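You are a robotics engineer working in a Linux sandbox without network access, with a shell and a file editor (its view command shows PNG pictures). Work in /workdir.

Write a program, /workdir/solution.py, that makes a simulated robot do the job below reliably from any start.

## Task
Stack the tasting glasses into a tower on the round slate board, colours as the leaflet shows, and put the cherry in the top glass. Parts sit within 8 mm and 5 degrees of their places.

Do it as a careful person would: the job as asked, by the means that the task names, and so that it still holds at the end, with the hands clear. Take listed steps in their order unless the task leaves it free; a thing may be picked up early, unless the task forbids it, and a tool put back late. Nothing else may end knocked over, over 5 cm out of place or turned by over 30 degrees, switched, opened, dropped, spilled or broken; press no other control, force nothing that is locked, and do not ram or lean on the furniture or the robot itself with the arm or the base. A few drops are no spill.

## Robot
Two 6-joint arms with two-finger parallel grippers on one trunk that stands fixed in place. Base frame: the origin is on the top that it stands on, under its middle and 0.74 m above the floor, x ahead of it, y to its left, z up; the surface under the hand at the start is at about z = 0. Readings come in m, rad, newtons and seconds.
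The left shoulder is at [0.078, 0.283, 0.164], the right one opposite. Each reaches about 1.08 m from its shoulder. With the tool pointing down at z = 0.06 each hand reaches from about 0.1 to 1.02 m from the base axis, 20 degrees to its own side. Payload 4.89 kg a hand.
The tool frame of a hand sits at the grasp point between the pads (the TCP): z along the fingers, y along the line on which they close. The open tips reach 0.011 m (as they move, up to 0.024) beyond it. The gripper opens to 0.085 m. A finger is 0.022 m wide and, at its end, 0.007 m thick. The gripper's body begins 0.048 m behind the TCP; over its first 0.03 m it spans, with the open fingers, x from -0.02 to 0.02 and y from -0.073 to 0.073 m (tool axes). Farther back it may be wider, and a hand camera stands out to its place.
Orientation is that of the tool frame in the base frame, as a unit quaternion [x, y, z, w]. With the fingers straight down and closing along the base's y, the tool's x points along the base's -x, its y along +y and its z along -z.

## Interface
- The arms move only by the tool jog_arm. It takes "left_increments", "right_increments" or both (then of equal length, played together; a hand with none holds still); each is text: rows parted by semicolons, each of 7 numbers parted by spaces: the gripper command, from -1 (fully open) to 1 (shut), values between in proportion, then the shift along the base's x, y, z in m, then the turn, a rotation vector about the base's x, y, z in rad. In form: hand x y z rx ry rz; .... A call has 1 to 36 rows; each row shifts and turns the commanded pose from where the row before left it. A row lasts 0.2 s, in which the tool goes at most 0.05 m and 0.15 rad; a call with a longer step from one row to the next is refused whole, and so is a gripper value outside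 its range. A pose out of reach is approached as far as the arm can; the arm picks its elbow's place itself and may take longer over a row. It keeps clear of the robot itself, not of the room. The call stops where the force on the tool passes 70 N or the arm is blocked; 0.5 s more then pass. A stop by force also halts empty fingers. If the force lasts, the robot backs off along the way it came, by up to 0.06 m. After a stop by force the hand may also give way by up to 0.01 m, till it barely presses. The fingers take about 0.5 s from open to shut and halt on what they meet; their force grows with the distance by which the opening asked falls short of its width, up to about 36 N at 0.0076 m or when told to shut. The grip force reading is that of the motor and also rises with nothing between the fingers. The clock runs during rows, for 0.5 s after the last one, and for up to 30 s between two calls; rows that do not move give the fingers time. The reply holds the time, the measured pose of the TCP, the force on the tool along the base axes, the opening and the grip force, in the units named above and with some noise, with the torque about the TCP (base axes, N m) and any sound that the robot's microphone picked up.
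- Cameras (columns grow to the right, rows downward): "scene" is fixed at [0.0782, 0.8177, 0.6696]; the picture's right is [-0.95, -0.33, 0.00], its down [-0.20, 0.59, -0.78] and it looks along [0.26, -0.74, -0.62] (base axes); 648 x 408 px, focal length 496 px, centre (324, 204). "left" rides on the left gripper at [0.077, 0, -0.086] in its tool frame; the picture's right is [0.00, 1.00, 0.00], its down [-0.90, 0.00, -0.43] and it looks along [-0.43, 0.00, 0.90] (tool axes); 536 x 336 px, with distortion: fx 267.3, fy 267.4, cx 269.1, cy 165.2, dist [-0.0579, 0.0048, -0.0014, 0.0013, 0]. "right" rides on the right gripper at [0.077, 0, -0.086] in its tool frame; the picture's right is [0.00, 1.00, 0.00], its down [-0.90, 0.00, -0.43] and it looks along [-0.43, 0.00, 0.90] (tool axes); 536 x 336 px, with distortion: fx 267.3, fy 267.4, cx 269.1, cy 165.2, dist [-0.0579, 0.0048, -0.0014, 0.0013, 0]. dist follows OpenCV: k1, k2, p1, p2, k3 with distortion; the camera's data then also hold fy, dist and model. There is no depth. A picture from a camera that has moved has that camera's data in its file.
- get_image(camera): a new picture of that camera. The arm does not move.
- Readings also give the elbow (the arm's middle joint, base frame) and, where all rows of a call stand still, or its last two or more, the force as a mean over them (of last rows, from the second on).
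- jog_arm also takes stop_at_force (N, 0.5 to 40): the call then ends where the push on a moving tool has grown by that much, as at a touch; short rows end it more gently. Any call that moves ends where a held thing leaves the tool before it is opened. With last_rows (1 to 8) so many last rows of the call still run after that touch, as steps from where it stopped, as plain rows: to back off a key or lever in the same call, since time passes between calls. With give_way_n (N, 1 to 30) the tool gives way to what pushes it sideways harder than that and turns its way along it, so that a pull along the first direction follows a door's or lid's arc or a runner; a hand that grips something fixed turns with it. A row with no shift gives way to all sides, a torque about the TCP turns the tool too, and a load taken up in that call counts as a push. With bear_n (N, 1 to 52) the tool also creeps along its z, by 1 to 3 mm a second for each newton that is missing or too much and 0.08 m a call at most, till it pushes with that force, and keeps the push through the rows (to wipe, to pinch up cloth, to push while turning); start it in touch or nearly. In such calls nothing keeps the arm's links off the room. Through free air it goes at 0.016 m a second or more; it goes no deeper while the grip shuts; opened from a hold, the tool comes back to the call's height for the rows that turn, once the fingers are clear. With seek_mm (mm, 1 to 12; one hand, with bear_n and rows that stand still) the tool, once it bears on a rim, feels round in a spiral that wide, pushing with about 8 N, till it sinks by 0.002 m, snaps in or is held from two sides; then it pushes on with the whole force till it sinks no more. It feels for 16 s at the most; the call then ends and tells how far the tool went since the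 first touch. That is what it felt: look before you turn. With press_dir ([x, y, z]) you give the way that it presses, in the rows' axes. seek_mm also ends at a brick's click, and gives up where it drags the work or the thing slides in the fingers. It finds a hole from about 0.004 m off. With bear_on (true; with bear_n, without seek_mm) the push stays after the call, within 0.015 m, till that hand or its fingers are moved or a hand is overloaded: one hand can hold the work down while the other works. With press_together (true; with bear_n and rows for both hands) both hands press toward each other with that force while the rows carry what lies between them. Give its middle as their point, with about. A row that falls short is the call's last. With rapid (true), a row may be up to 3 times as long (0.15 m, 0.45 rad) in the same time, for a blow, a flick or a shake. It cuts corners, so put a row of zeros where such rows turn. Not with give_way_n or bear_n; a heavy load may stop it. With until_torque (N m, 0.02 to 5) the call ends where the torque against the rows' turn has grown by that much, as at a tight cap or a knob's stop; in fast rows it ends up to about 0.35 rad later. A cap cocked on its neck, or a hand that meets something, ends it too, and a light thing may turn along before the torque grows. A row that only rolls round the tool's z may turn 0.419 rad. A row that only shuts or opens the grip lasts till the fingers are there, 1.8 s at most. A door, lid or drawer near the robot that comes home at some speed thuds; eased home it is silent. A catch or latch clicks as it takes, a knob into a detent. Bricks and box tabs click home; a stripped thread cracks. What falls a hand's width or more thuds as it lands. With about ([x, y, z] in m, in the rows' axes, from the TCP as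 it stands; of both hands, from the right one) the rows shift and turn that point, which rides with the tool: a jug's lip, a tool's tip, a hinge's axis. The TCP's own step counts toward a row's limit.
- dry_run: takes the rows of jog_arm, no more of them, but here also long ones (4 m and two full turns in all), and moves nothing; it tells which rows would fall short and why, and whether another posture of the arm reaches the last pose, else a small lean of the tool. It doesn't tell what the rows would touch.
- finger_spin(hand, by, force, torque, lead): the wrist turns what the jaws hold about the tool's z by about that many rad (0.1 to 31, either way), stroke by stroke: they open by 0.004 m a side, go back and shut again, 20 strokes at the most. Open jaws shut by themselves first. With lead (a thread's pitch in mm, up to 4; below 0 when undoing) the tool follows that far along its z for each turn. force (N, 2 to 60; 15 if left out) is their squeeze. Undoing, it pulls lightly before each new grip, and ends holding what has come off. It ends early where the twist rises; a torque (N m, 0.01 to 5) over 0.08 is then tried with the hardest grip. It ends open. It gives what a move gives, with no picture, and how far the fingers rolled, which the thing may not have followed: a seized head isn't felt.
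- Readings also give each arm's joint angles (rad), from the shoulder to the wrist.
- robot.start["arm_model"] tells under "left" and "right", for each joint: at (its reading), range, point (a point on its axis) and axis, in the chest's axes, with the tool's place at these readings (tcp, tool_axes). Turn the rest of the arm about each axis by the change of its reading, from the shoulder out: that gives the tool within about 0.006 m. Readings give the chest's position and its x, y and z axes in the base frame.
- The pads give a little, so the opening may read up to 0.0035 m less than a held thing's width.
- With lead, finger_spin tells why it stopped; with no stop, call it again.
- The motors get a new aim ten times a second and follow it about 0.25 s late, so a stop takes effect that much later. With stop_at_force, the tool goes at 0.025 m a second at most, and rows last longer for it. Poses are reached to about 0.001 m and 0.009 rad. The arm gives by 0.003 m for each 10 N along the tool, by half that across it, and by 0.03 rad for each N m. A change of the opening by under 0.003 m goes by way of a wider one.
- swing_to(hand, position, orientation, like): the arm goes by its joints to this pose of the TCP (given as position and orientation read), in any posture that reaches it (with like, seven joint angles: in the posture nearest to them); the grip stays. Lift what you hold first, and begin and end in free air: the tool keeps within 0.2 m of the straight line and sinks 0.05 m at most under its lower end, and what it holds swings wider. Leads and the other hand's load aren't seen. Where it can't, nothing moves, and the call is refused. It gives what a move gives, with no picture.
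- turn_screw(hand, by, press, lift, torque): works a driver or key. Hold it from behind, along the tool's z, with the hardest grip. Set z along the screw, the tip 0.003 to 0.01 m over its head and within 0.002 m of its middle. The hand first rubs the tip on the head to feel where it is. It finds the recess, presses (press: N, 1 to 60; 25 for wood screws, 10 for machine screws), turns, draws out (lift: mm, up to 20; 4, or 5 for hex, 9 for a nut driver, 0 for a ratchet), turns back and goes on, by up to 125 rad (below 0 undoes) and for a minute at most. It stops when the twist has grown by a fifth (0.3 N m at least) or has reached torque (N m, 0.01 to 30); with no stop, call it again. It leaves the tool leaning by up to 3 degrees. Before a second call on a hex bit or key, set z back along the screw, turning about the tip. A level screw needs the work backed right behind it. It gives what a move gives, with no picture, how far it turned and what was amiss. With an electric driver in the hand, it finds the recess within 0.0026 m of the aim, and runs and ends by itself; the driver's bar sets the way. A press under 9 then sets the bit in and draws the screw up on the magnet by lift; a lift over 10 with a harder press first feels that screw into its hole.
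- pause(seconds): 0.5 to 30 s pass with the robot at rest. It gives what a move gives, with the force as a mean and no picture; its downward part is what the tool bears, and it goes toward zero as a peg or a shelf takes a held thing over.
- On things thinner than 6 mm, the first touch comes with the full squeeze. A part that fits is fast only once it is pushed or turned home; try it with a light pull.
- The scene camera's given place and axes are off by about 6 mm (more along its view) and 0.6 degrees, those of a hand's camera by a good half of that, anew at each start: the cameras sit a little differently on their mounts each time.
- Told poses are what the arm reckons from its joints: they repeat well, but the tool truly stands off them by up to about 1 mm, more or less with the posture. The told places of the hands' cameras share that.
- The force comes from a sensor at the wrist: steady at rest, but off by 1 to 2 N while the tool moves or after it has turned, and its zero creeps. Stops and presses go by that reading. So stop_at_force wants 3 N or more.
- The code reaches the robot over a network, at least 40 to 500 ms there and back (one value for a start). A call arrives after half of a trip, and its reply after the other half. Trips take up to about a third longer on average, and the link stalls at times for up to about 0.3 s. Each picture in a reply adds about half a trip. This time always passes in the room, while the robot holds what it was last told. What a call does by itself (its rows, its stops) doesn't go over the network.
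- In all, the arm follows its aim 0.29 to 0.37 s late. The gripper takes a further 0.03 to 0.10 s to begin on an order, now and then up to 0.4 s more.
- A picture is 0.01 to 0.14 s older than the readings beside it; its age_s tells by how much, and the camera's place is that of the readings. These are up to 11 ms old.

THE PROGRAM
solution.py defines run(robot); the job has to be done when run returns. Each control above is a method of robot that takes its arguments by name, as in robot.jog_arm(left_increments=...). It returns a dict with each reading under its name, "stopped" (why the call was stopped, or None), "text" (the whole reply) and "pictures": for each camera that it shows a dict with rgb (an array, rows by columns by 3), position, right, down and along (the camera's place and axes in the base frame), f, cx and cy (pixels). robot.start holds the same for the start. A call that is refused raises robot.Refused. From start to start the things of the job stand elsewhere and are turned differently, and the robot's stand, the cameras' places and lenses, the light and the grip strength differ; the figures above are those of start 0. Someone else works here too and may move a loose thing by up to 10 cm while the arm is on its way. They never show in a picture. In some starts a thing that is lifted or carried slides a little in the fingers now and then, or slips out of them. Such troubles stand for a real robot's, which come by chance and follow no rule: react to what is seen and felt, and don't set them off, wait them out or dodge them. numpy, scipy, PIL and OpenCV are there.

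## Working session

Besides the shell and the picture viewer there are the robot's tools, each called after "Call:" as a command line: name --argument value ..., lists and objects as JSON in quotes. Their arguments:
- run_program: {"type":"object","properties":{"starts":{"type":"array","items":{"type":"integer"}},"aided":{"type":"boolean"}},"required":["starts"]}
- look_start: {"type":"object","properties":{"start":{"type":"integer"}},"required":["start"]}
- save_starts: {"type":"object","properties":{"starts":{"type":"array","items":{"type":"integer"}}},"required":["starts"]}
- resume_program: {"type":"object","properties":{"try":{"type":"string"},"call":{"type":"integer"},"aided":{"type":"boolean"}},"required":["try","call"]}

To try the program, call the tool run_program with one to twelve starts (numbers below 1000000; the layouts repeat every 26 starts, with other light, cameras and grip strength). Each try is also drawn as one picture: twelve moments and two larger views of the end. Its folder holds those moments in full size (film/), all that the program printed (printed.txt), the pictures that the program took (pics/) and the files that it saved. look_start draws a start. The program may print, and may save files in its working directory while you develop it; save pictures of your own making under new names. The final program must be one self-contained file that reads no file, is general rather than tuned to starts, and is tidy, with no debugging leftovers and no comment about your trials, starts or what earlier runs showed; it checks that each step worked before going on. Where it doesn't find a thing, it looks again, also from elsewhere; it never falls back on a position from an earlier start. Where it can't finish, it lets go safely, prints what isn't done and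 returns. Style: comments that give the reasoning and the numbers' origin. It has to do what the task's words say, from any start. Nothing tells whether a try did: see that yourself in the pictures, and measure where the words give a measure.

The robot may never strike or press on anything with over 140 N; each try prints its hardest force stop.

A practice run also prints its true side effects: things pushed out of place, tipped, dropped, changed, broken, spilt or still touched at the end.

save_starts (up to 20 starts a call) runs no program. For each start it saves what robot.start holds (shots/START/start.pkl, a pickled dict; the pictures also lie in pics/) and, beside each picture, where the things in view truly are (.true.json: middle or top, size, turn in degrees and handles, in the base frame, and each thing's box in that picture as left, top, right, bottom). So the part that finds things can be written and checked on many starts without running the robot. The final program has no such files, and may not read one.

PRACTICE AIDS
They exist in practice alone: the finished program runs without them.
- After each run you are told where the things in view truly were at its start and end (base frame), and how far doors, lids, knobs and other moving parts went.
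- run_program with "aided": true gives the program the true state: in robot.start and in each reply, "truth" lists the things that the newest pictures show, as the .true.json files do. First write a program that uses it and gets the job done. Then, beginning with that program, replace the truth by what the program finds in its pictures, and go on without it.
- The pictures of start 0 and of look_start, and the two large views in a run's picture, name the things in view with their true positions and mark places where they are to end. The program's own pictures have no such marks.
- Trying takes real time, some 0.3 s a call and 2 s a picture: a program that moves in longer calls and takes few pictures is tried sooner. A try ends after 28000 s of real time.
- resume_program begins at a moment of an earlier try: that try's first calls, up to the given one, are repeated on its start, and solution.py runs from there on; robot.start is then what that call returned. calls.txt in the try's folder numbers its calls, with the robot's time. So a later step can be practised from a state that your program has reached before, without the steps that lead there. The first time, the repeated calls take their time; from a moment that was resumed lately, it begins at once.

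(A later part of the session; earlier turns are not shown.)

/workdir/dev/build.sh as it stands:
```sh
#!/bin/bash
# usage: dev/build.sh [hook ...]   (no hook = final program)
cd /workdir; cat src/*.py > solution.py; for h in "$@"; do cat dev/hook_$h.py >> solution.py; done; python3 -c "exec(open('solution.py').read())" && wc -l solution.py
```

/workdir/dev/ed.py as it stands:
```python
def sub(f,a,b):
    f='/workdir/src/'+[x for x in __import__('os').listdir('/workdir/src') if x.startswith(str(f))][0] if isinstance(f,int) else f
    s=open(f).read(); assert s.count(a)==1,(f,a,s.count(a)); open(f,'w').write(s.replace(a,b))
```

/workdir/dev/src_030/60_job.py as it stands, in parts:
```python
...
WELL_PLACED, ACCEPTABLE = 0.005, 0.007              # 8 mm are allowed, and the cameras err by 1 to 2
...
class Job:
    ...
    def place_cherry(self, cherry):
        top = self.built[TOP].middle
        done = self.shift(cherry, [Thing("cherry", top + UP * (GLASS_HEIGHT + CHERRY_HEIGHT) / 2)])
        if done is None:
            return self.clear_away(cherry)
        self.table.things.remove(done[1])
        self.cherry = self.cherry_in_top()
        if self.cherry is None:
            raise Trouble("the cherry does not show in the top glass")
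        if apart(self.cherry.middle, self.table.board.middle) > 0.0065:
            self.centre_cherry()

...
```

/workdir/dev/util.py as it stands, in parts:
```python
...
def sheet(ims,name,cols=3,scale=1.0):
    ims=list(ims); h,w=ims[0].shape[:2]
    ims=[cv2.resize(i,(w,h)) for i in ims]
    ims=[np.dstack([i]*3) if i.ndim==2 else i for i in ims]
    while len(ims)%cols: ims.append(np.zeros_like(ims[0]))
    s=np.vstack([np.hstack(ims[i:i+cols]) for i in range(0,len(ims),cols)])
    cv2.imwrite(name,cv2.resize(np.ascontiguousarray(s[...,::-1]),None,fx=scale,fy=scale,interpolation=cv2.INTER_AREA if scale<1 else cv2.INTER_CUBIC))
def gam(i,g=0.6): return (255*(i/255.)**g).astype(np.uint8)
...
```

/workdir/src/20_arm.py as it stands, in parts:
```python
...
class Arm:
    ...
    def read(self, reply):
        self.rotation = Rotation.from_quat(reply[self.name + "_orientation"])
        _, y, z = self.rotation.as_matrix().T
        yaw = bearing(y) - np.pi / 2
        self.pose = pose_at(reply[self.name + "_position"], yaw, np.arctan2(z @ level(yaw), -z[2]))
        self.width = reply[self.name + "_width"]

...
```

Call:
run_program --starts '[336,337,338,339,340,341,342]'

```text
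start 336: the program ran to its end; ended at 613 s after 318 calls; force stops 0; side effects: none; picture: runs/038_start336/film.png
truly, at the start (base frame, m): round slate board middle [0.343, 0.1, 0.005], turned 5.0 degrees; blue tasting glass middle [0.484, -0.165, 0.03], turned 119.0 degrees; blue tasting glass middle [0.259, 0.523, 0.03], turned 37.0 degrees; clear tasting glass middle [0.17, -0.163, 0.03], turned 132.0 degrees; clear tasting glass middle [0.157, 0.127, 0.03], turned 20.0 degrees; clear tasting glass middle [0.069, -0.237, 0.03], turned -11.0 degrees; green tasting glass middle [0.248, -0.105, 0.03], turned 180.0 degrees; green tasting glass middle [0.358, 0.403, 0.03], turned 84.0 degrees; green tasting glass middle [0.156, 0.038, 0.03], turned -19.0 degrees; red tasting glass middle [0.415, 0.312, 0.03], turned 102.0 degrees; cocktail cherry middle [0.294, -0.379, 0.01], turned -138.0 degrees; leaflet middle [0.605, 0.119, 0.133], turned -89.0 degrees; cherry dish middle [0.35, -0.28, 0.006], turned -90.0 degrees
truly, at the end (base frame, m): round slate board middle [0.343, 0.1, 0.005], turned 5.0 degrees; blue tasting glass middle [0.311, 0.115, 0.039], turned -61.0 degrees; blue tasting glass middle [0.346, 0.065, 0.039], turned 119.0 degrees; blue tasting glass middle [0.372, 0.123, 0.039], turned 35.0 degrees; clear tasting glass middle [0.408, 0.07, 0.039], turned -168.0 degrees; clear tasting glass middle [0.337, 0.172, 0.039], turned 20.0 degrees; clear tasting glass middle [0.285, 0.059, 0.039], turned -12.0 degrees; green tasting glass middle [0.376, 0.085, 0.099], turned -176.0 degrees; green tasting glass middle [0.34, 0.136, 0.099], turned 78.0 degrees; green tasting glass middle [0.314, 0.08, 0.099], turned -4.0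 degrees; red tasting glass middle [0.343, 0.101, 0.159], turned 102.0 degrees; cocktail cherry middle [0.347, 0.102, 0.148], turned -141.0 degrees
The tower stands, with the cherry in the top glass.

start 337: the program ran to its end; ended at 623 s after 333 calls; force stops 0; side effects: none; picture: runs/038_start337/film.png
truly, at the start (base frame, m): round slate board middle [0.331, -0.034, 0.005], turned -94.0 degrees; blue tasting glass middle [0.39, 0.183, 0.03], turned 45.0 degrees; blue tasting glass middle [0.182, -0.387, 0.03], turned -81.0 degrees; clear tasting glass middle [0.1, 0.014, 0.03], turned -69.0 degrees; clear tasting glass middle [0.246, 0.455, 0.03], turned -27.0 degrees; clear tasting glass middle [0.035, -0.16, 0.03], turned -112.0 degrees; green tasting glass middle [0.246, -0.49, 0.03], turned 106.0 degrees; green tasting glass middle [0.135, 0.112, 0.03], turned 178.0 degrees; green tasting glass middle [0.276, -0.266, 0.03], turned 13.0 degrees; red tasting glass middle [0.156, 0.206, 0.03], turned 167.0 degrees; cocktail cherry middle [0.398, -0.296, 0.01], turned -144.0 degrees; leaflet middle [0.582, -0.021, 0.133], turned -92.0 degrees; cherry dish middle [0.35, -0.38, 0.006], turned -90.0 degrees
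truly, at the end (base frame, m): round slate board middle [0.331, -0.034, 0.005], turned -94.0 degrees; blue tasting glass middle [0.352, -0.005, 0.039], turned 44.0 degrees; blue tasting glass middle [0.348, -0.068, 0.039], turned -156.0 degrees; blue tasting glass middle [0.296, -0.032, 0.039], turned -91.0 degrees; clear tasting glass middle [0.298, 0.03, 0.039], turned 21.0 degrees; clear tasting glass middle [0.401, -0.039, 0.039], turned 138.0 degrees; clear tasting glass middle [0.292, -0.092, 0.039], turned -142.0 degrees; green tasting glass middle [0.367, -0.036, 0.099], turned 106.0 degrees; green tasting glass middle [0.316, -0.003, 0.099], turned 179.0 degrees; green tasting glass middle [0.312, -0.063, 0.099], turned 12.0 degrees; red tasting glass middle [0.331, -0.031, 0.159], turned 166.0 degrees; cherry dish middle [0.35, -0.38, 0.006], turned -90.0 degrees
The tower stands, with the cherry in the top glass.

start 338: the program ran to its end; ended at 588 s after 336 calls; force stops 0; side effects: none; picture: runs/038_start338/film.png
truly, at the start (base frame, m): round slate board middle [0.318, 0.092, 0.005], turned -93.0 degrees; blue tasting glass middle [0.422, 0.454, 0.03], turned 90.0 degrees; blue tasting glass middle [0.254, 0.319, 0.03], turned -73.0 degrees; clear tasting glass middle [0.345, 0.271, 0.03], turned -95.0 degrees; clear tasting glass middle [0.15, -0.264, 0.03], turned -5.0 degrees; green tasting glass middle [0.27, 0.396, 0.03], turned -1.0 degrees; green tasting glass middle [0.409, -0.109, 0.03], turned 16.0 degrees; red tasting glass middle [0.202, 0.407, 0.03], turned 0.0 degrees; leaflet middle [0.59, 0.09, 0.133], turned -89.0 degrees; cherry dish middle [0.35, -0.28, 0.006], turned -90.0 degrees
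truly, at the end (base frame, m): round slate board middle [0.318, 0.092, 0.005], turned -93.0 degrees; blue tasting glass middle [0.338, 0.123, 0.039], turned 90.0 degrees; blue tasting glass middle [0.334, 0.06, 0.039], turned -71.0 degrees; blue tasting glass middle [0.282, 0.095, 0.039], turned -72.0 degrees; clear tasting glass middle [0.278, 0.032, 0.039], turned 48.0 degrees; clear tasting glass middle [0.285, 0.157, 0.039], turned -94.0 degrees; clear tasting glass middle [0.388, 0.088, 0.039], turned -7.0 degrees; green tasting glass middle [0.297, 0.062, 0.099], turned 24.0 degrees; green tasting glass middle [0.301, 0.125, 0.099], turned -1.0 degrees; green tasting glass middle [0.353, 0.09, 0.099], turned 13.0 degrees; red tasting glass middle [0.316, 0.092, 0.159], turned -2.0 degrees; cocktail cherry middle [0.322, 0.096, 0.148], turned -101.0 degrees
The tower stands, with the cherry in the top glass.

start 339: the program ran to its end; ended at 611 s after 335 calls; force stops 0; side effects: none; picture: runs/038_start339/film.png
truly, at the start (base frame, m): round slate board middle [0.34, 0.108, 0.005], turned -91.0 degrees; blue tasting glass middle [0.246, 0.438, 0.03], turned -3.0 degrees; blue tasting glass middle [0.136, -0.182, 0.03], turned 38.0 degrees; blue tasting glass middle [0.217, 0.324, 0.03], turned -147.0 degrees; clear tasting glass middle [0.088, 0.161, 0.03], turned 157.0 degrees; clear tasting glass middle [0.436, 0.277, 0.03], turned -72.0 degrees; clear tasting glass middle [0.429, -0.136, 0.03], turned -128.0 degrees; green tasting glass middle [0.114, 0.026, 0.03], turned 103.0 degrees; green tasting glass middle [0.547, 0.499, 0.03], turned 85.0 degrees; green tasting glass middle [0.224, -0.115, 0.03], turned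 83.0 degrees; red tasting glass middle [0.313, 0.294, 0.03], turned 12.0 degrees; cocktail cherry middle [0.141, -0.26, 0.01], turned 34.0 degrees; leaflet middle [0.589, 0.015, 0.133], turned -89.0 degrees; cherry dish middle [0.35, -0.28, 0.006], turned -90.0 degrees
truly, at the end (base frame, m): round slate board middle [0.34, 0.108, 0.005], turned -91.0 degrees; blue tasting glass middle [0.358, 0.138, 0.039], turned 7.0 degrees; blue tasting glass middle [0.356, 0.079, 0.039], turned 39.0 degrees; blue tasting glass middle [0.304, 0.109, 0.039], turned -147.0 degrees; clear tasting glass middle [0.305, 0.169, 0.039], turned 172.0 degrees; clear tasting glass middle [0.412, 0.105, 0.039], turned -72.0 degrees; clear tasting glass middle [0.302, 0.044, 0.039], turned -130.0 degrees; green tasting glass middle [0.323, 0.139, 0.099], turned 104.0 degrees; green tasting glass middle [0.376, 0.105, 0.099], turned 85.0 degrees; green tasting glass middle [0.32, 0.075, 0.099], turned 84.0 degrees; red tasting glass middle [0.338, 0.105, 0.159], turned 13.0 degrees; cocktail cherry middle [0.343, 0.111, 0.149], turned 35.0 degrees
The tower stands, with the cherry in the top glass.

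start 340: the program ran to its end; ended at 640 s after 337 calls; force stops 0; side effects: none; picture: runs/038_start340/film.png
truly, at the start (base frame, m): round slate board middle [0.275, 0.027, 0.005], turned -82.0 degrees; blue tasting glass middle [0.148, 0.238, 0.03], turned -71.0 degrees; blue tasting glass middle [0.073, -0.089, 0.03], turned -143.0 degrees; blue tasting glass middle [0.351, 0.297, 0.03], turned -17.0 degrees; clear tasting glass middle [0.326, -0.191, 0.03], turned -88.0 degrees; clear tasting glass middle [0.268, 0.237, 0.03], turned 7.0 degrees; clear tasting glass middle [0.226, -0.314, 0.03], turned 38.0 degrees; green tasting glass middle [0.437, -0.162, 0.03], turned 41.0 degrees; green tasting glass middle [0.461, 0.379, 0.03], turned 69.0 degrees; green tasting glass middle [0.436, -0.25, 0.03], turned -21.0 degrees; cocktail cherry middle [0.179, -0.156, 0.01], turned -121.0 degrees; leaflet middle [0.594, -0.077, 0.133], turned -90.0 degrees; cherry dish middle [0.35, -0.38, 0.006], turned -90.0 degrees
truly, at the end (base frame, m): round slate board middle [0.275, 0.027, 0.005], turned -82.0 degrees; blue tasting glass middle [0.239, 0.022, 0.039], turned -71.0 degrees; blue tasting glass middle [0.296, 0.0, 0.039], turned -144.0 degrees; blue tasting glass middle [0.288, 0.06, 0.039], turned -18.0 degrees; clear tasting glass middle [0.346, 0.037, 0.039], turned -88.0 degrees; clear tasting glass middle [0.231, 0.083, 0.039], turned 7.0 degrees; clear tasting glass middle [0.249, -0.04, 0.039], turned 83.0 degrees; green tasting glass middle [0.311, 0.032, 0.099], turned 41.0 degrees; green tasting glass middle [0.252, 0.055, 0.099], turned 69.0 degrees; green tasting glass middle [0.261, -0.007, 0.099], turned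 -21.0 degrees; red tasting glass middle [0.274, 0.024, 0.159], turned 160.0 degrees; cocktail cherry middle [0.278, 0.031, 0.149], turned -148.0 degrees; cherry dish middle [0.35, -0.38, 0.006], turned -90.0 degrees
The tower stands, with the cherry in the top glass.

start 341: the program ran to its end; ended at 558 s after 312 calls; force stops 0; side effects: none; picture: runs/038_start341/film.png
truly, at the start (base frame, m): round slate board middle [0.337, -0.005, 0.005], turned -89.0 degrees; blue tasting glass middle [0.262, 0.334, 0.03], turned 0.0 degrees; blue tasting glass middle [0.365, -0.248, 0.03], turned 111.0 degrees; blue tasting glass middle [0.451, 0.364, 0.03], turned 155.0 degrees; clear tasting glass middle [0.505, -0.304, 0.03], turned 135.0 degrees; clear tasting glass middle [0.319, 0.222, 0.03], turned 43.0 degrees; green tasting glass middle [0.079, -0.115, 0.03], turned -24.0 degrees; green tasting glass middle [0.346, 0.437, 0.03], turned 67.0 degrees; green tasting glass middle [0.132, -0.291, 0.03], turned -168.0 degrees; red tasting glass middle [0.14, -0.019, 0.03], turned 155.0 degrees; cocktail cherry middle [0.33, -0.458, 0.01], turned 162.0 degrees; leaflet middle [0.606, 0.008, 0.133], turned -89.0 degrees; cherry dish middle [0.35, -0.38, 0.006], turned -90.0 degrees
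truly, at the end (base frame, m): round slate board middle [0.337, -0.005, 0.005], turned -89.0 degrees; blue tasting glass middle [0.303, -0.006, 0.039], turned 0.0 degrees; blue tasting glass middle [0.355, -0.035, 0.039], turned 110.0 degrees; clear tasting glass middle [0.408, -0.004, 0.039], turned 135.0 degrees; clear tasting glass middle [0.301, 0.056, 0.039], turned 42.0 degrees; clear tasting glass middle [0.303, -0.066, 0.039], turned 141.0 degrees; green tasting glass middle [0.318, 0.026, 0.099], turned -24.0 degrees; green tasting glass middle [0.373, -0.004, 0.099], turned 66.0 degrees; green tasting glass middle [0.32, -0.036, 0.099], turned -168.0 degrees; red tasting glass middle [0.337, -0.005, 0.159], turned 154.0 degrees; cherry dish middle [0.35, -0.38, 0.006], turned -90.0 degrees
The tower stands, with the cherry in the top glass.

start 342: the program ran to its end; ended at 671 s after 317 calls; force stops 0; side effects: none; picture: runs/038_start342/film.png
truly, at the start (base frame, m): round slate board middle [0.31, 0.11, 0.005], turned -90.0 degrees; blue tasting glass middle [0.3, 0.334, 0.03], turned -40.0 degrees; blue tasting glass middle [0.281, -0.093, 0.03], turned 157.0 degrees; blue tasting glass middle [0.402, 0.295, 0.03], turned 90.0 degrees; clear tasting glass middle [0.426, -0.395, 0.03], turned 131.0 degrees; clear tasting glass middle [0.389, -0.158, 0.03], turned -134.0 degrees; green tasting glass middle [0.115, -0.235, 0.03], turned 39.0 degrees; green tasting glass middle [0.263, 0.449, 0.03], turned 20.0 degrees; green tasting glass middle [0.479, -0.218, 0.03], turned -165.0 degrees; red tasting glass middle [0.129, 0.088, 0.03], turned -59.0 degrees; cocktail cherry middle [0.257, -0.223, 0.01], turned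 -25.0 degrees; leaflet middle [0.585, 0.089, 0.133], turned -87.0 degrees; cherry dish middle [0.35, -0.28, 0.006], turned -90.0 degrees
truly, at the end (base frame, m): round slate board middle [0.31, 0.11, 0.005], turned -90.0 degrees; blue tasting glass middle [0.275, 0.111, 0.039], turned -40.0 degrees; blue tasting glass middle [0.328, 0.079, 0.039], turned 157.0 degrees; blue tasting glass middle [0.329, 0.141, 0.039], turned 90.0 degrees; clear tasting glass middle [0.274, 0.049, 0.039], turned 131.0 degrees; clear tasting glass middle [0.274, 0.173, 0.039], turned -97.0 degrees; green tasting glass middle [0.293, 0.08, 0.099], turned 54.0 degrees; green tasting glass middle [0.293, 0.142, 0.099], turned -41.0 degrees; red tasting glass middle [0.31, 0.11, 0.159], turned -59.0 degrees; cocktail cherry middle [0.314, 0.111, 0.148], turned -15.0 degrees
The tower stands, with the cherry in the top glass.
```

Call:
run_program --starts '[343,344,345,346,347,348,349]'

```text
start 343: the program ran to its end; ended at 685 s after 320 calls; force stops 0; side effects: none; picture: runs/039_start343/film.png
truly, at the start (base frame, m): round slate board middle [0.289, 0.045, 0.005], turned 177.0 degrees; blue tasting glass middle [0.346, 0.46, 0.03], turned -169.0 degrees; blue tasting glass middle [0.235, -0.215, 0.03], turned -169.0 degrees; blue tasting glass middle [0.218, 0.432, 0.03], turned 51.0 degrees; clear tasting glass middle [0.413, -0.356, 0.03], turned -58.0 degrees; clear tasting glass middle [0.378, 0.316, 0.03], turned -64.0 degrees; green tasting glass middle [0.248, -0.13, 0.03], turned -94.0 degrees; green tasting glass middle [0.165, 0.255, 0.03], turned 16.0 degrees; green tasting glass middle [0.063, -0.162, 0.03], turned -37.0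 degrees; red tasting glass middle [0.081, 0.124, 0.03], turned -99.0 degrees; leaflet middle [0.549, -0.03, 0.133], turned -91.0 degrees; cherry dish middle [0.3, -0.33, 0.006], turned -90.0 degrees
truly, at the end (base frame, m): round slate board middle [0.289, 0.045, 0.005], turned 177.0 degrees; blue tasting glass middle [0.318, 0.026, 0.039], turned -169.0 degrees; blue tasting glass middle [0.257, 0.028, 0.039], turned -168.0 degrees; blue tasting glass middle [0.292, 0.08, 0.039], turned 20.0 degrees; clear tasting glass middle [0.285, -0.027, 0.039], turned -58.0 degrees; clear tasting glass middle [0.353, 0.078, 0.039], turned -67.0 degrees; clear tasting glass middle [0.229, 0.086, 0.039], turned 78.0 degrees; green tasting glass middle [0.287, 0.01, 0.099], turned -94.0 degrees; green tasting glass middle [0.321, 0.062, 0.099], turned 1.0 degrees; green tasting glass middle [0.259, 0.065, 0.099], turned -36.0 degrees; red tasting glass middle [0.289, 0.045, 0.159], turned -99.0 degrees
The tower stands, with the cherry in the top glass.

start 344: the program ran to its end; ended at 561 s after 318 calls; force stops 0; side effects: none; picture: runs/039_start344/film.png
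truly, at the start (base frame, m): round slate board middle [0.317, 0.035, 0.005], turned -92.0 degrees; blue tasting glass middle [0.476, 0.242, 0.03], turned -107.0 degrees; blue tasting glass middle [0.284, -0.248, 0.03], turned 168.0 degrees; clear tasting glass middle [0.184, -0.296, 0.03], turned -166.0 degrees; clear tasting glass middle [0.318, 0.214, 0.03], turned -178.0 degrees; clear tasting glass middle [0.281, -0.512, 0.03], turned 0.0 degrees; green tasting glass middle [0.204, -0.159, 0.03], turned 36.0 degrees; green tasting glass middle [0.124, 0.093, 0.03], turned 75.0 degrees; green tasting glass middle [0.376, -0.249, 0.03], turned 120.0 degrees; cocktail cherry middle [0.433, -0.446, 0.01], turned -10.0 degrees; leaflet middle [0.598, -0.06, 0.133], turned -93.0 degrees; cherry dish middle [0.35, -0.38, 0.006], turned -90.0 degrees
truly, at the end (base frame, m): round slate board middle [0.317, 0.035, 0.005], turned -92.0 degrees; blue tasting glass middle [0.336, 0.065, 0.039], turned -106.0 degrees; blue tasting glass middle [0.282, 0.037, 0.039], turned -74.0 degrees; clear tasting glass middle [0.279, -0.025, 0.039], turned 180.0 degrees; clear tasting glass middle [0.284, 0.098, 0.039], turned -178.0 degrees; clear tasting glass middle [0.389, 0.033, 0.039], turned 0.0 degrees; green tasting glass middle [0.298, 0.006, 0.099], turned 37.0 degrees; green tasting glass middle [0.3, 0.067, 0.099], turned 74.0 degrees; green tasting glass middle [0.354, 0.034, 0.099], turned 120.0 degrees; red tasting glass middle [0.318, 0.035, 0.159], turned -101.0 degrees; cocktail cherry middle [0.313, 0.029, 0.149], turned -21.0 degrees; cherry dish middle [0.35, -0.38, 0.006], turned -90.0 degrees
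The tower stands, with the cherry in the top glass.

start 345: the program ran to its end; ended at 546 s after 315 calls; force stops 0; side effects: none; picture: runs/039_start345/film.png
truly, at the start (base frame, m): round slate board middle [0.247, -0.038, 0.005], turned -87.0 degrees; blue tasting glass middle [0.283, 0.317, 0.03], turned -8.0 degrees; blue tasting glass middle [0.281, -0.483, 0.03], turned -158.0 degrees; blue tasting glass middle [0.288, 0.427, 0.03], turned 46.0 degrees; clear tasting glass middle [0.408, -0.209, 0.03], turned -7.0 degrees; clear tasting glass middle [0.429, 0.361, 0.03], turned 78.0 degrees; clear tasting glass middle [0.184, -0.215, 0.03], turned 114.0 degrees; green tasting glass middle [0.309, -0.272, 0.03], turned -105.0 degrees; green tasting glass middle [0.2, 0.166, 0.03], turned -163.0 degrees; green tasting glass middle [0.207, -0.333, 0.03], turned -75.0 degrees; red tasting glass middle [0.289, 0.167, 0.03], turned -4.0 degrees; cocktail cherry middle [0.487, -0.277, 0.01], turned -29.0 degrees; leaflet middle [0.602, -0.009, 0.133], turned -94.0 degrees; cherry dish middle [0.35, -0.38, 0.006], turned -90.0 degrees
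truly, at the end (base frame, m): round slate board middle [0.247, -0.038, 0.005], turned -87.0 degrees; blue tasting glass middle [0.264, -0.005, 0.039], turned 7.0 degrees; blue tasting glass middle [0.269, -0.068, 0.039], turned 155.0 degrees; blue tasting glass middle [0.212, -0.039, 0.039], turned 46.0 degrees; clear tasting glass middle [0.32, -0.033, 0.039], turned -7.0 degrees; clear tasting glass middle [0.209, 0.023, 0.039], turned 79.0 degrees; green tasting glass middle [0.284, -0.035, 0.099], turned -105.0 degrees; green tasting glass middle [0.228, -0.006, 0.099], turned -164.0 degrees; red tasting glass middle [0.248, -0.037, 0.159], turned -4.0 degrees; cocktail cherry middle [0.247, -0.035, 0.148], turned -15.0 degrees; cherry dish middle [0.35, -0.38, 0.006], turned -90.0 degrees
The tower stands, with the cherry in the top glass.

start 346: the program ran to its end; ended at 580 s after 317 calls; force stops 0; side effects: none; picture: runs/039_start346/film.png
truly, at the start (base frame, m): round slate board middle [0.264, 0.086, 0.005], turned -81.0 degrees; blue tasting glass middle [0.337, 0.273, 0.03], turned -113.0 degrees; blue tasting glass middle [0.281, -0.188, 0.03], turned -100.0 degrees; blue tasting glass middle [0.11, 0.299, 0.03], turned 120.0 degrees; clear tasting glass middle [0.296, 0.487, 0.03], turned -148.0 degrees; clear tasting glass middle [0.184, -0.312, 0.03], turned 176.0 degrees; green tasting glass middle [0.184, -0.11, 0.03], turned -87.0 degrees; green tasting glass middle [0.275, 0.365, 0.03], turned 177.0 degrees; green tasting glass middle [0.539, -0.104, 0.03], turned 158.0 degrees; red tasting glass middle [0.508, 0.455, 0.03], turned 140.0 degrees; cocktail cherry middle [0.265, -0.298, 0.01], turned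 -174.0 degrees; leaflet middle [0.595, 0.162, 0.133], turned -86.0 degrees; cherry dish middle [0.35, -0.28, 0.006], turned -90.0 degrees
truly, at the end (base frame, m): round slate board middle [0.264, 0.086, 0.005], turned -81.0 degrees; blue tasting glass middle [0.278, 0.12, 0.039], turned -113.0 degrees; blue tasting glass middle [0.288, 0.058, 0.039], turned -100.0 degrees; blue tasting glass middle [0.229, 0.081, 0.039], turned 104.0 degrees; clear tasting glass middle [0.336, 0.097, 0.039], turned 108.0 degrees; clear tasting glass middle [0.22, 0.141, 0.039], turned -148.0 degrees; clear tasting glass middle [0.238, 0.019, 0.039], turned -139.0 degrees; green tasting glass middle [0.252, 0.053, 0.099], turned -87.0 degrees; green tasting glass middle [0.241, 0.115, 0.099], turned 177.0 degrees; green tasting glass middle [0.3, 0.091, 0.099], turned 158.0 degrees; red tasting glass middle [0.264, 0.086, 0.159], turned 140.0 degrees; cocktail cherry middle [0.265, 0.089, 0.148], turned -163.0 degrees
The tower stands, with the cherry in the top glass.

start 347: the program ran to its end; ended at 570 s after 315 calls; force stops 0; side effects: none; picture: runs/039_start347/film.png
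truly, at the start (base frame, m): round slate board middle [0.318, -0.064, 0.005], turned -79.0 degrees; blue tasting glass middle [0.283, 0.161, 0.03], turned 68.0 degrees; blue tasting glass middle [0.514, -0.387, 0.03], turned 111.0 degrees; blue tasting glass middle [0.194, 0.124, 0.03], turned 176.0 degrees; clear tasting glass middle [0.423, -0.256, 0.03], turned 13.0 degrees; clear tasting glass middle [0.196, 0.265, 0.03], turned -102.0 degrees; clear tasting glass middle [0.265, -0.573, 0.03], turned -1.0 degrees; green tasting glass middle [0.495, 0.194, 0.03], turned 132.0 degrees; green tasting glass middle [0.263, -0.253, 0.03], turned -177.0 degrees; red tasting glass middle [0.506, 0.36, 0.03], turned 33.0 degrees; cocktail cherry middle [0.324, -0.339, 0.01], turned -154.0 degrees; leaflet middle [0.596, -0.085, 0.133], turned -87.0 degrees; cherry dish middle [0.35, -0.43, 0.006], turned -90.0 degrees
truly, at the end (base frame, m): round slate board middle [0.318, -0.064, 0.005], turned -79.0 degrees; blue tasting glass middle [0.329, -0.029, 0.039], turned 68.0 degrees; blue tasting glass middle [0.341, -0.091, 0.039], turned 110.0 degrees; blue tasting glass middle [0.283, -0.072, 0.039], turned 176.0 degrees; clear tasting glass middle [0.387, -0.049, 0.039], turned 13.0 degrees; clear tasting glass middle [0.269, -0.01, 0.039], turned 94.0 degrees; clear tasting glass middle [0.295, -0.132, 0.039], turned -1.0 degrees; green tasting glass middle [0.293, -0.036, 0.099], turned 123.0 degrees; green tasting glass middle [0.352, -0.057, 0.099], turned 131.0 degrees; green tasting glass middle [0.306, -0.098, 0.099], turned -177.0 degrees; red tasting glass middle [0.317, -0.064, 0.159], turned 33.0 degrees; cocktail cherry middle [0.32, -0.067, 0.148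], turned -159.0 degrees; cherry dish middle [0.35, -0.43, 0.006], turned -90.0 degrees
The tower stands, with the cherry in the top glass.

start 348: the program ran to its end; ended at 660 s after 366 calls; force stops 0; side effects: none; picture: runs/039_start348/film.png
truly, at the start (base frame, m): round slate board middle [0.29, 0.085, 0.005], turned -91.0 degrees; blue tasting glass middle [0.439, 0.359, 0.03], turned 115.0 degrees; blue tasting glass middle [0.443, -0.295, 0.03], turned 63.0 degrees; blue tasting glass middle [0.352, 0.432, 0.03], turned 124.0 degrees; clear tasting glass middle [0.22, -0.401, 0.03], turned -92.0 degrees; clear tasting glass middle [0.45, 0.278, 0.03], turned -96.0 degrees; clear tasting glass middle [0.178, -0.1, 0.03], turned 89.0 degrees; green tasting glass middle [0.378, -0.448, 0.03], turned 134.0 degrees; green tasting glass middle [0.226, 0.391, 0.03], turned 60.0 degrees; green tasting glass middle [0.345, -0.084, 0.03], turned 111.0 degrees; red tasting glass middle [0.35, 0.272, 0.03], turned 133.0 degrees; cocktail cherry middle [0.218, -0.249, 0.01], turned -76.0 degrees; leaflet middle [0.565, -0.014, 0.133], turned -97.0 degrees
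truly, at the end (base frame, m): round slate board middle [0.29, 0.085, 0.005], turned -91.0 degrees; blue tasting glass middle [0.309, 0.116, 0.039], turned 101.0 degrees; blue tasting glass middle [0.307, 0.054, 0.039], turned 64.0 degrees; blue tasting glass middle [0.256, 0.086, 0.039], turned 124.0 degrees; clear tasting glass middle [0.362, 0.083, 0.039], turned -92.0 degrees; clear tasting glass middle [0.255, 0.147, 0.039], turned -95.0 degrees; clear tasting glass middle [0.254, 0.022, 0.039], turned 89.0 degrees; green tasting glass middle [0.272, 0.054, 0.099], turned 135.0 degrees; green tasting glass middle [0.272, 0.116, 0.099], turned 30.0 degrees; green tasting glass middle [0.326, 0.085, 0.099], turned 112.0 degrees; red tasting glass middle [0.288, 0.083, 0.159], turned 131.0 degrees; cocktail cherry middle [0.294, 0.088, 0.149], turned -74.0 degrees
Looking again: the left arm was stopped: stopped in row 17 (left hand): the force on the tool changed by as much as was asked; the commanded pose now lies on the row's line, as far along as the tool got
The tower stands, with the cherry in the top glass.

start 349: the program ran to its end; ended at 646 s after 341 calls; force stops 0; side effects: none; picture: runs/039_start349/film.png
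truly, at the start (base frame, m): round slate board middle [0.232, 0.163, 0.005], turned 178.0 degrees; blue tasting glass middle [0.308, 0.429, 0.03], turned 92.0 degrees; blue tasting glass middle [0.391, -0.138, 0.03], turned 65.0 degrees; blue tasting glass middle [0.26, 0.55, 0.03], turned 38.0 degrees; clear tasting glass middle [0.306, -0.077, 0.03], turned -76.0 degrees; clear tasting glass middle [0.435, 0.324, 0.03], turned 79.0 degrees; clear tasting glass middle [0.145, -0.153, 0.03], turned 113.0 degrees; green tasting glass middle [0.194, -0.288, 0.03], turned 92.0 degrees; green tasting glass middle [0.418, 0.164, 0.03], turned 156.0 degrees; green tasting glass middle [0.451, -0.256, 0.03], turned -59.0 degrees; red tasting glass middle [0.389, 0.47, 0.03], turned -65.0 degrees; cocktail cherry middle [0.238, -0.136, 0.01], turned 3.0 degrees; leaflet middle [0.594, 0.041, 0.133], turned -90.0 degrees
truly, at the end (base frame, m): round slate board middle [0.232, 0.163, 0.005], turned 178.0 degrees; blue tasting glass middle [0.262, 0.144, 0.039], turned 66.0 degrees; blue tasting glass middle [0.201, 0.148, 0.039], turned 38.0 degrees; clear tasting glass middle [0.229, 0.093, 0.039], turned -76.0 degrees; clear tasting glass middle [0.295, 0.196, 0.039], turned 79.0 degrees; clear tasting glass middle [0.17, 0.202, 0.039], turned 114.0 degrees; green tasting glass middle [0.2, 0.183, 0.099], turned -133.0 degrees; green tasting glass middle [0.264, 0.18, 0.099], turned 156.0 degrees; green tasting glass middle [0.23, 0.128, 0.099], turned -58.0 degrees; red tasting glass middle [0.232, 0.161, 0.159], turned -65.0 degrees; cocktail cherry middle [0.232, 0.169, 0.149], turned 3.0 degrees
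The tower stands, with the cherry in the top glass.
```

```bash
cd /workdir; python3 - <<'E'
exec(open('dev/ed.py').read())
sub(60,'self.table.board.middle) > 0.0065:','self.table.board.middle) > WELL_PLACED:')
exec(open('dev/util.py').read())
ims=[]
for s in (337,341,342,343,344,345,349):
    fs=sorted(glob.glob(f'runs/03[89]_start{s}/pics/*.png'))
    for f in fs[-5:]: ims.append(gam(cv2.imread(f)[...,::-1],.8)[35:225,150:390])
sheet(ims,'dev/o.png',5,1)
E
dev/build.sh
```

```text
1987 solution.py
```

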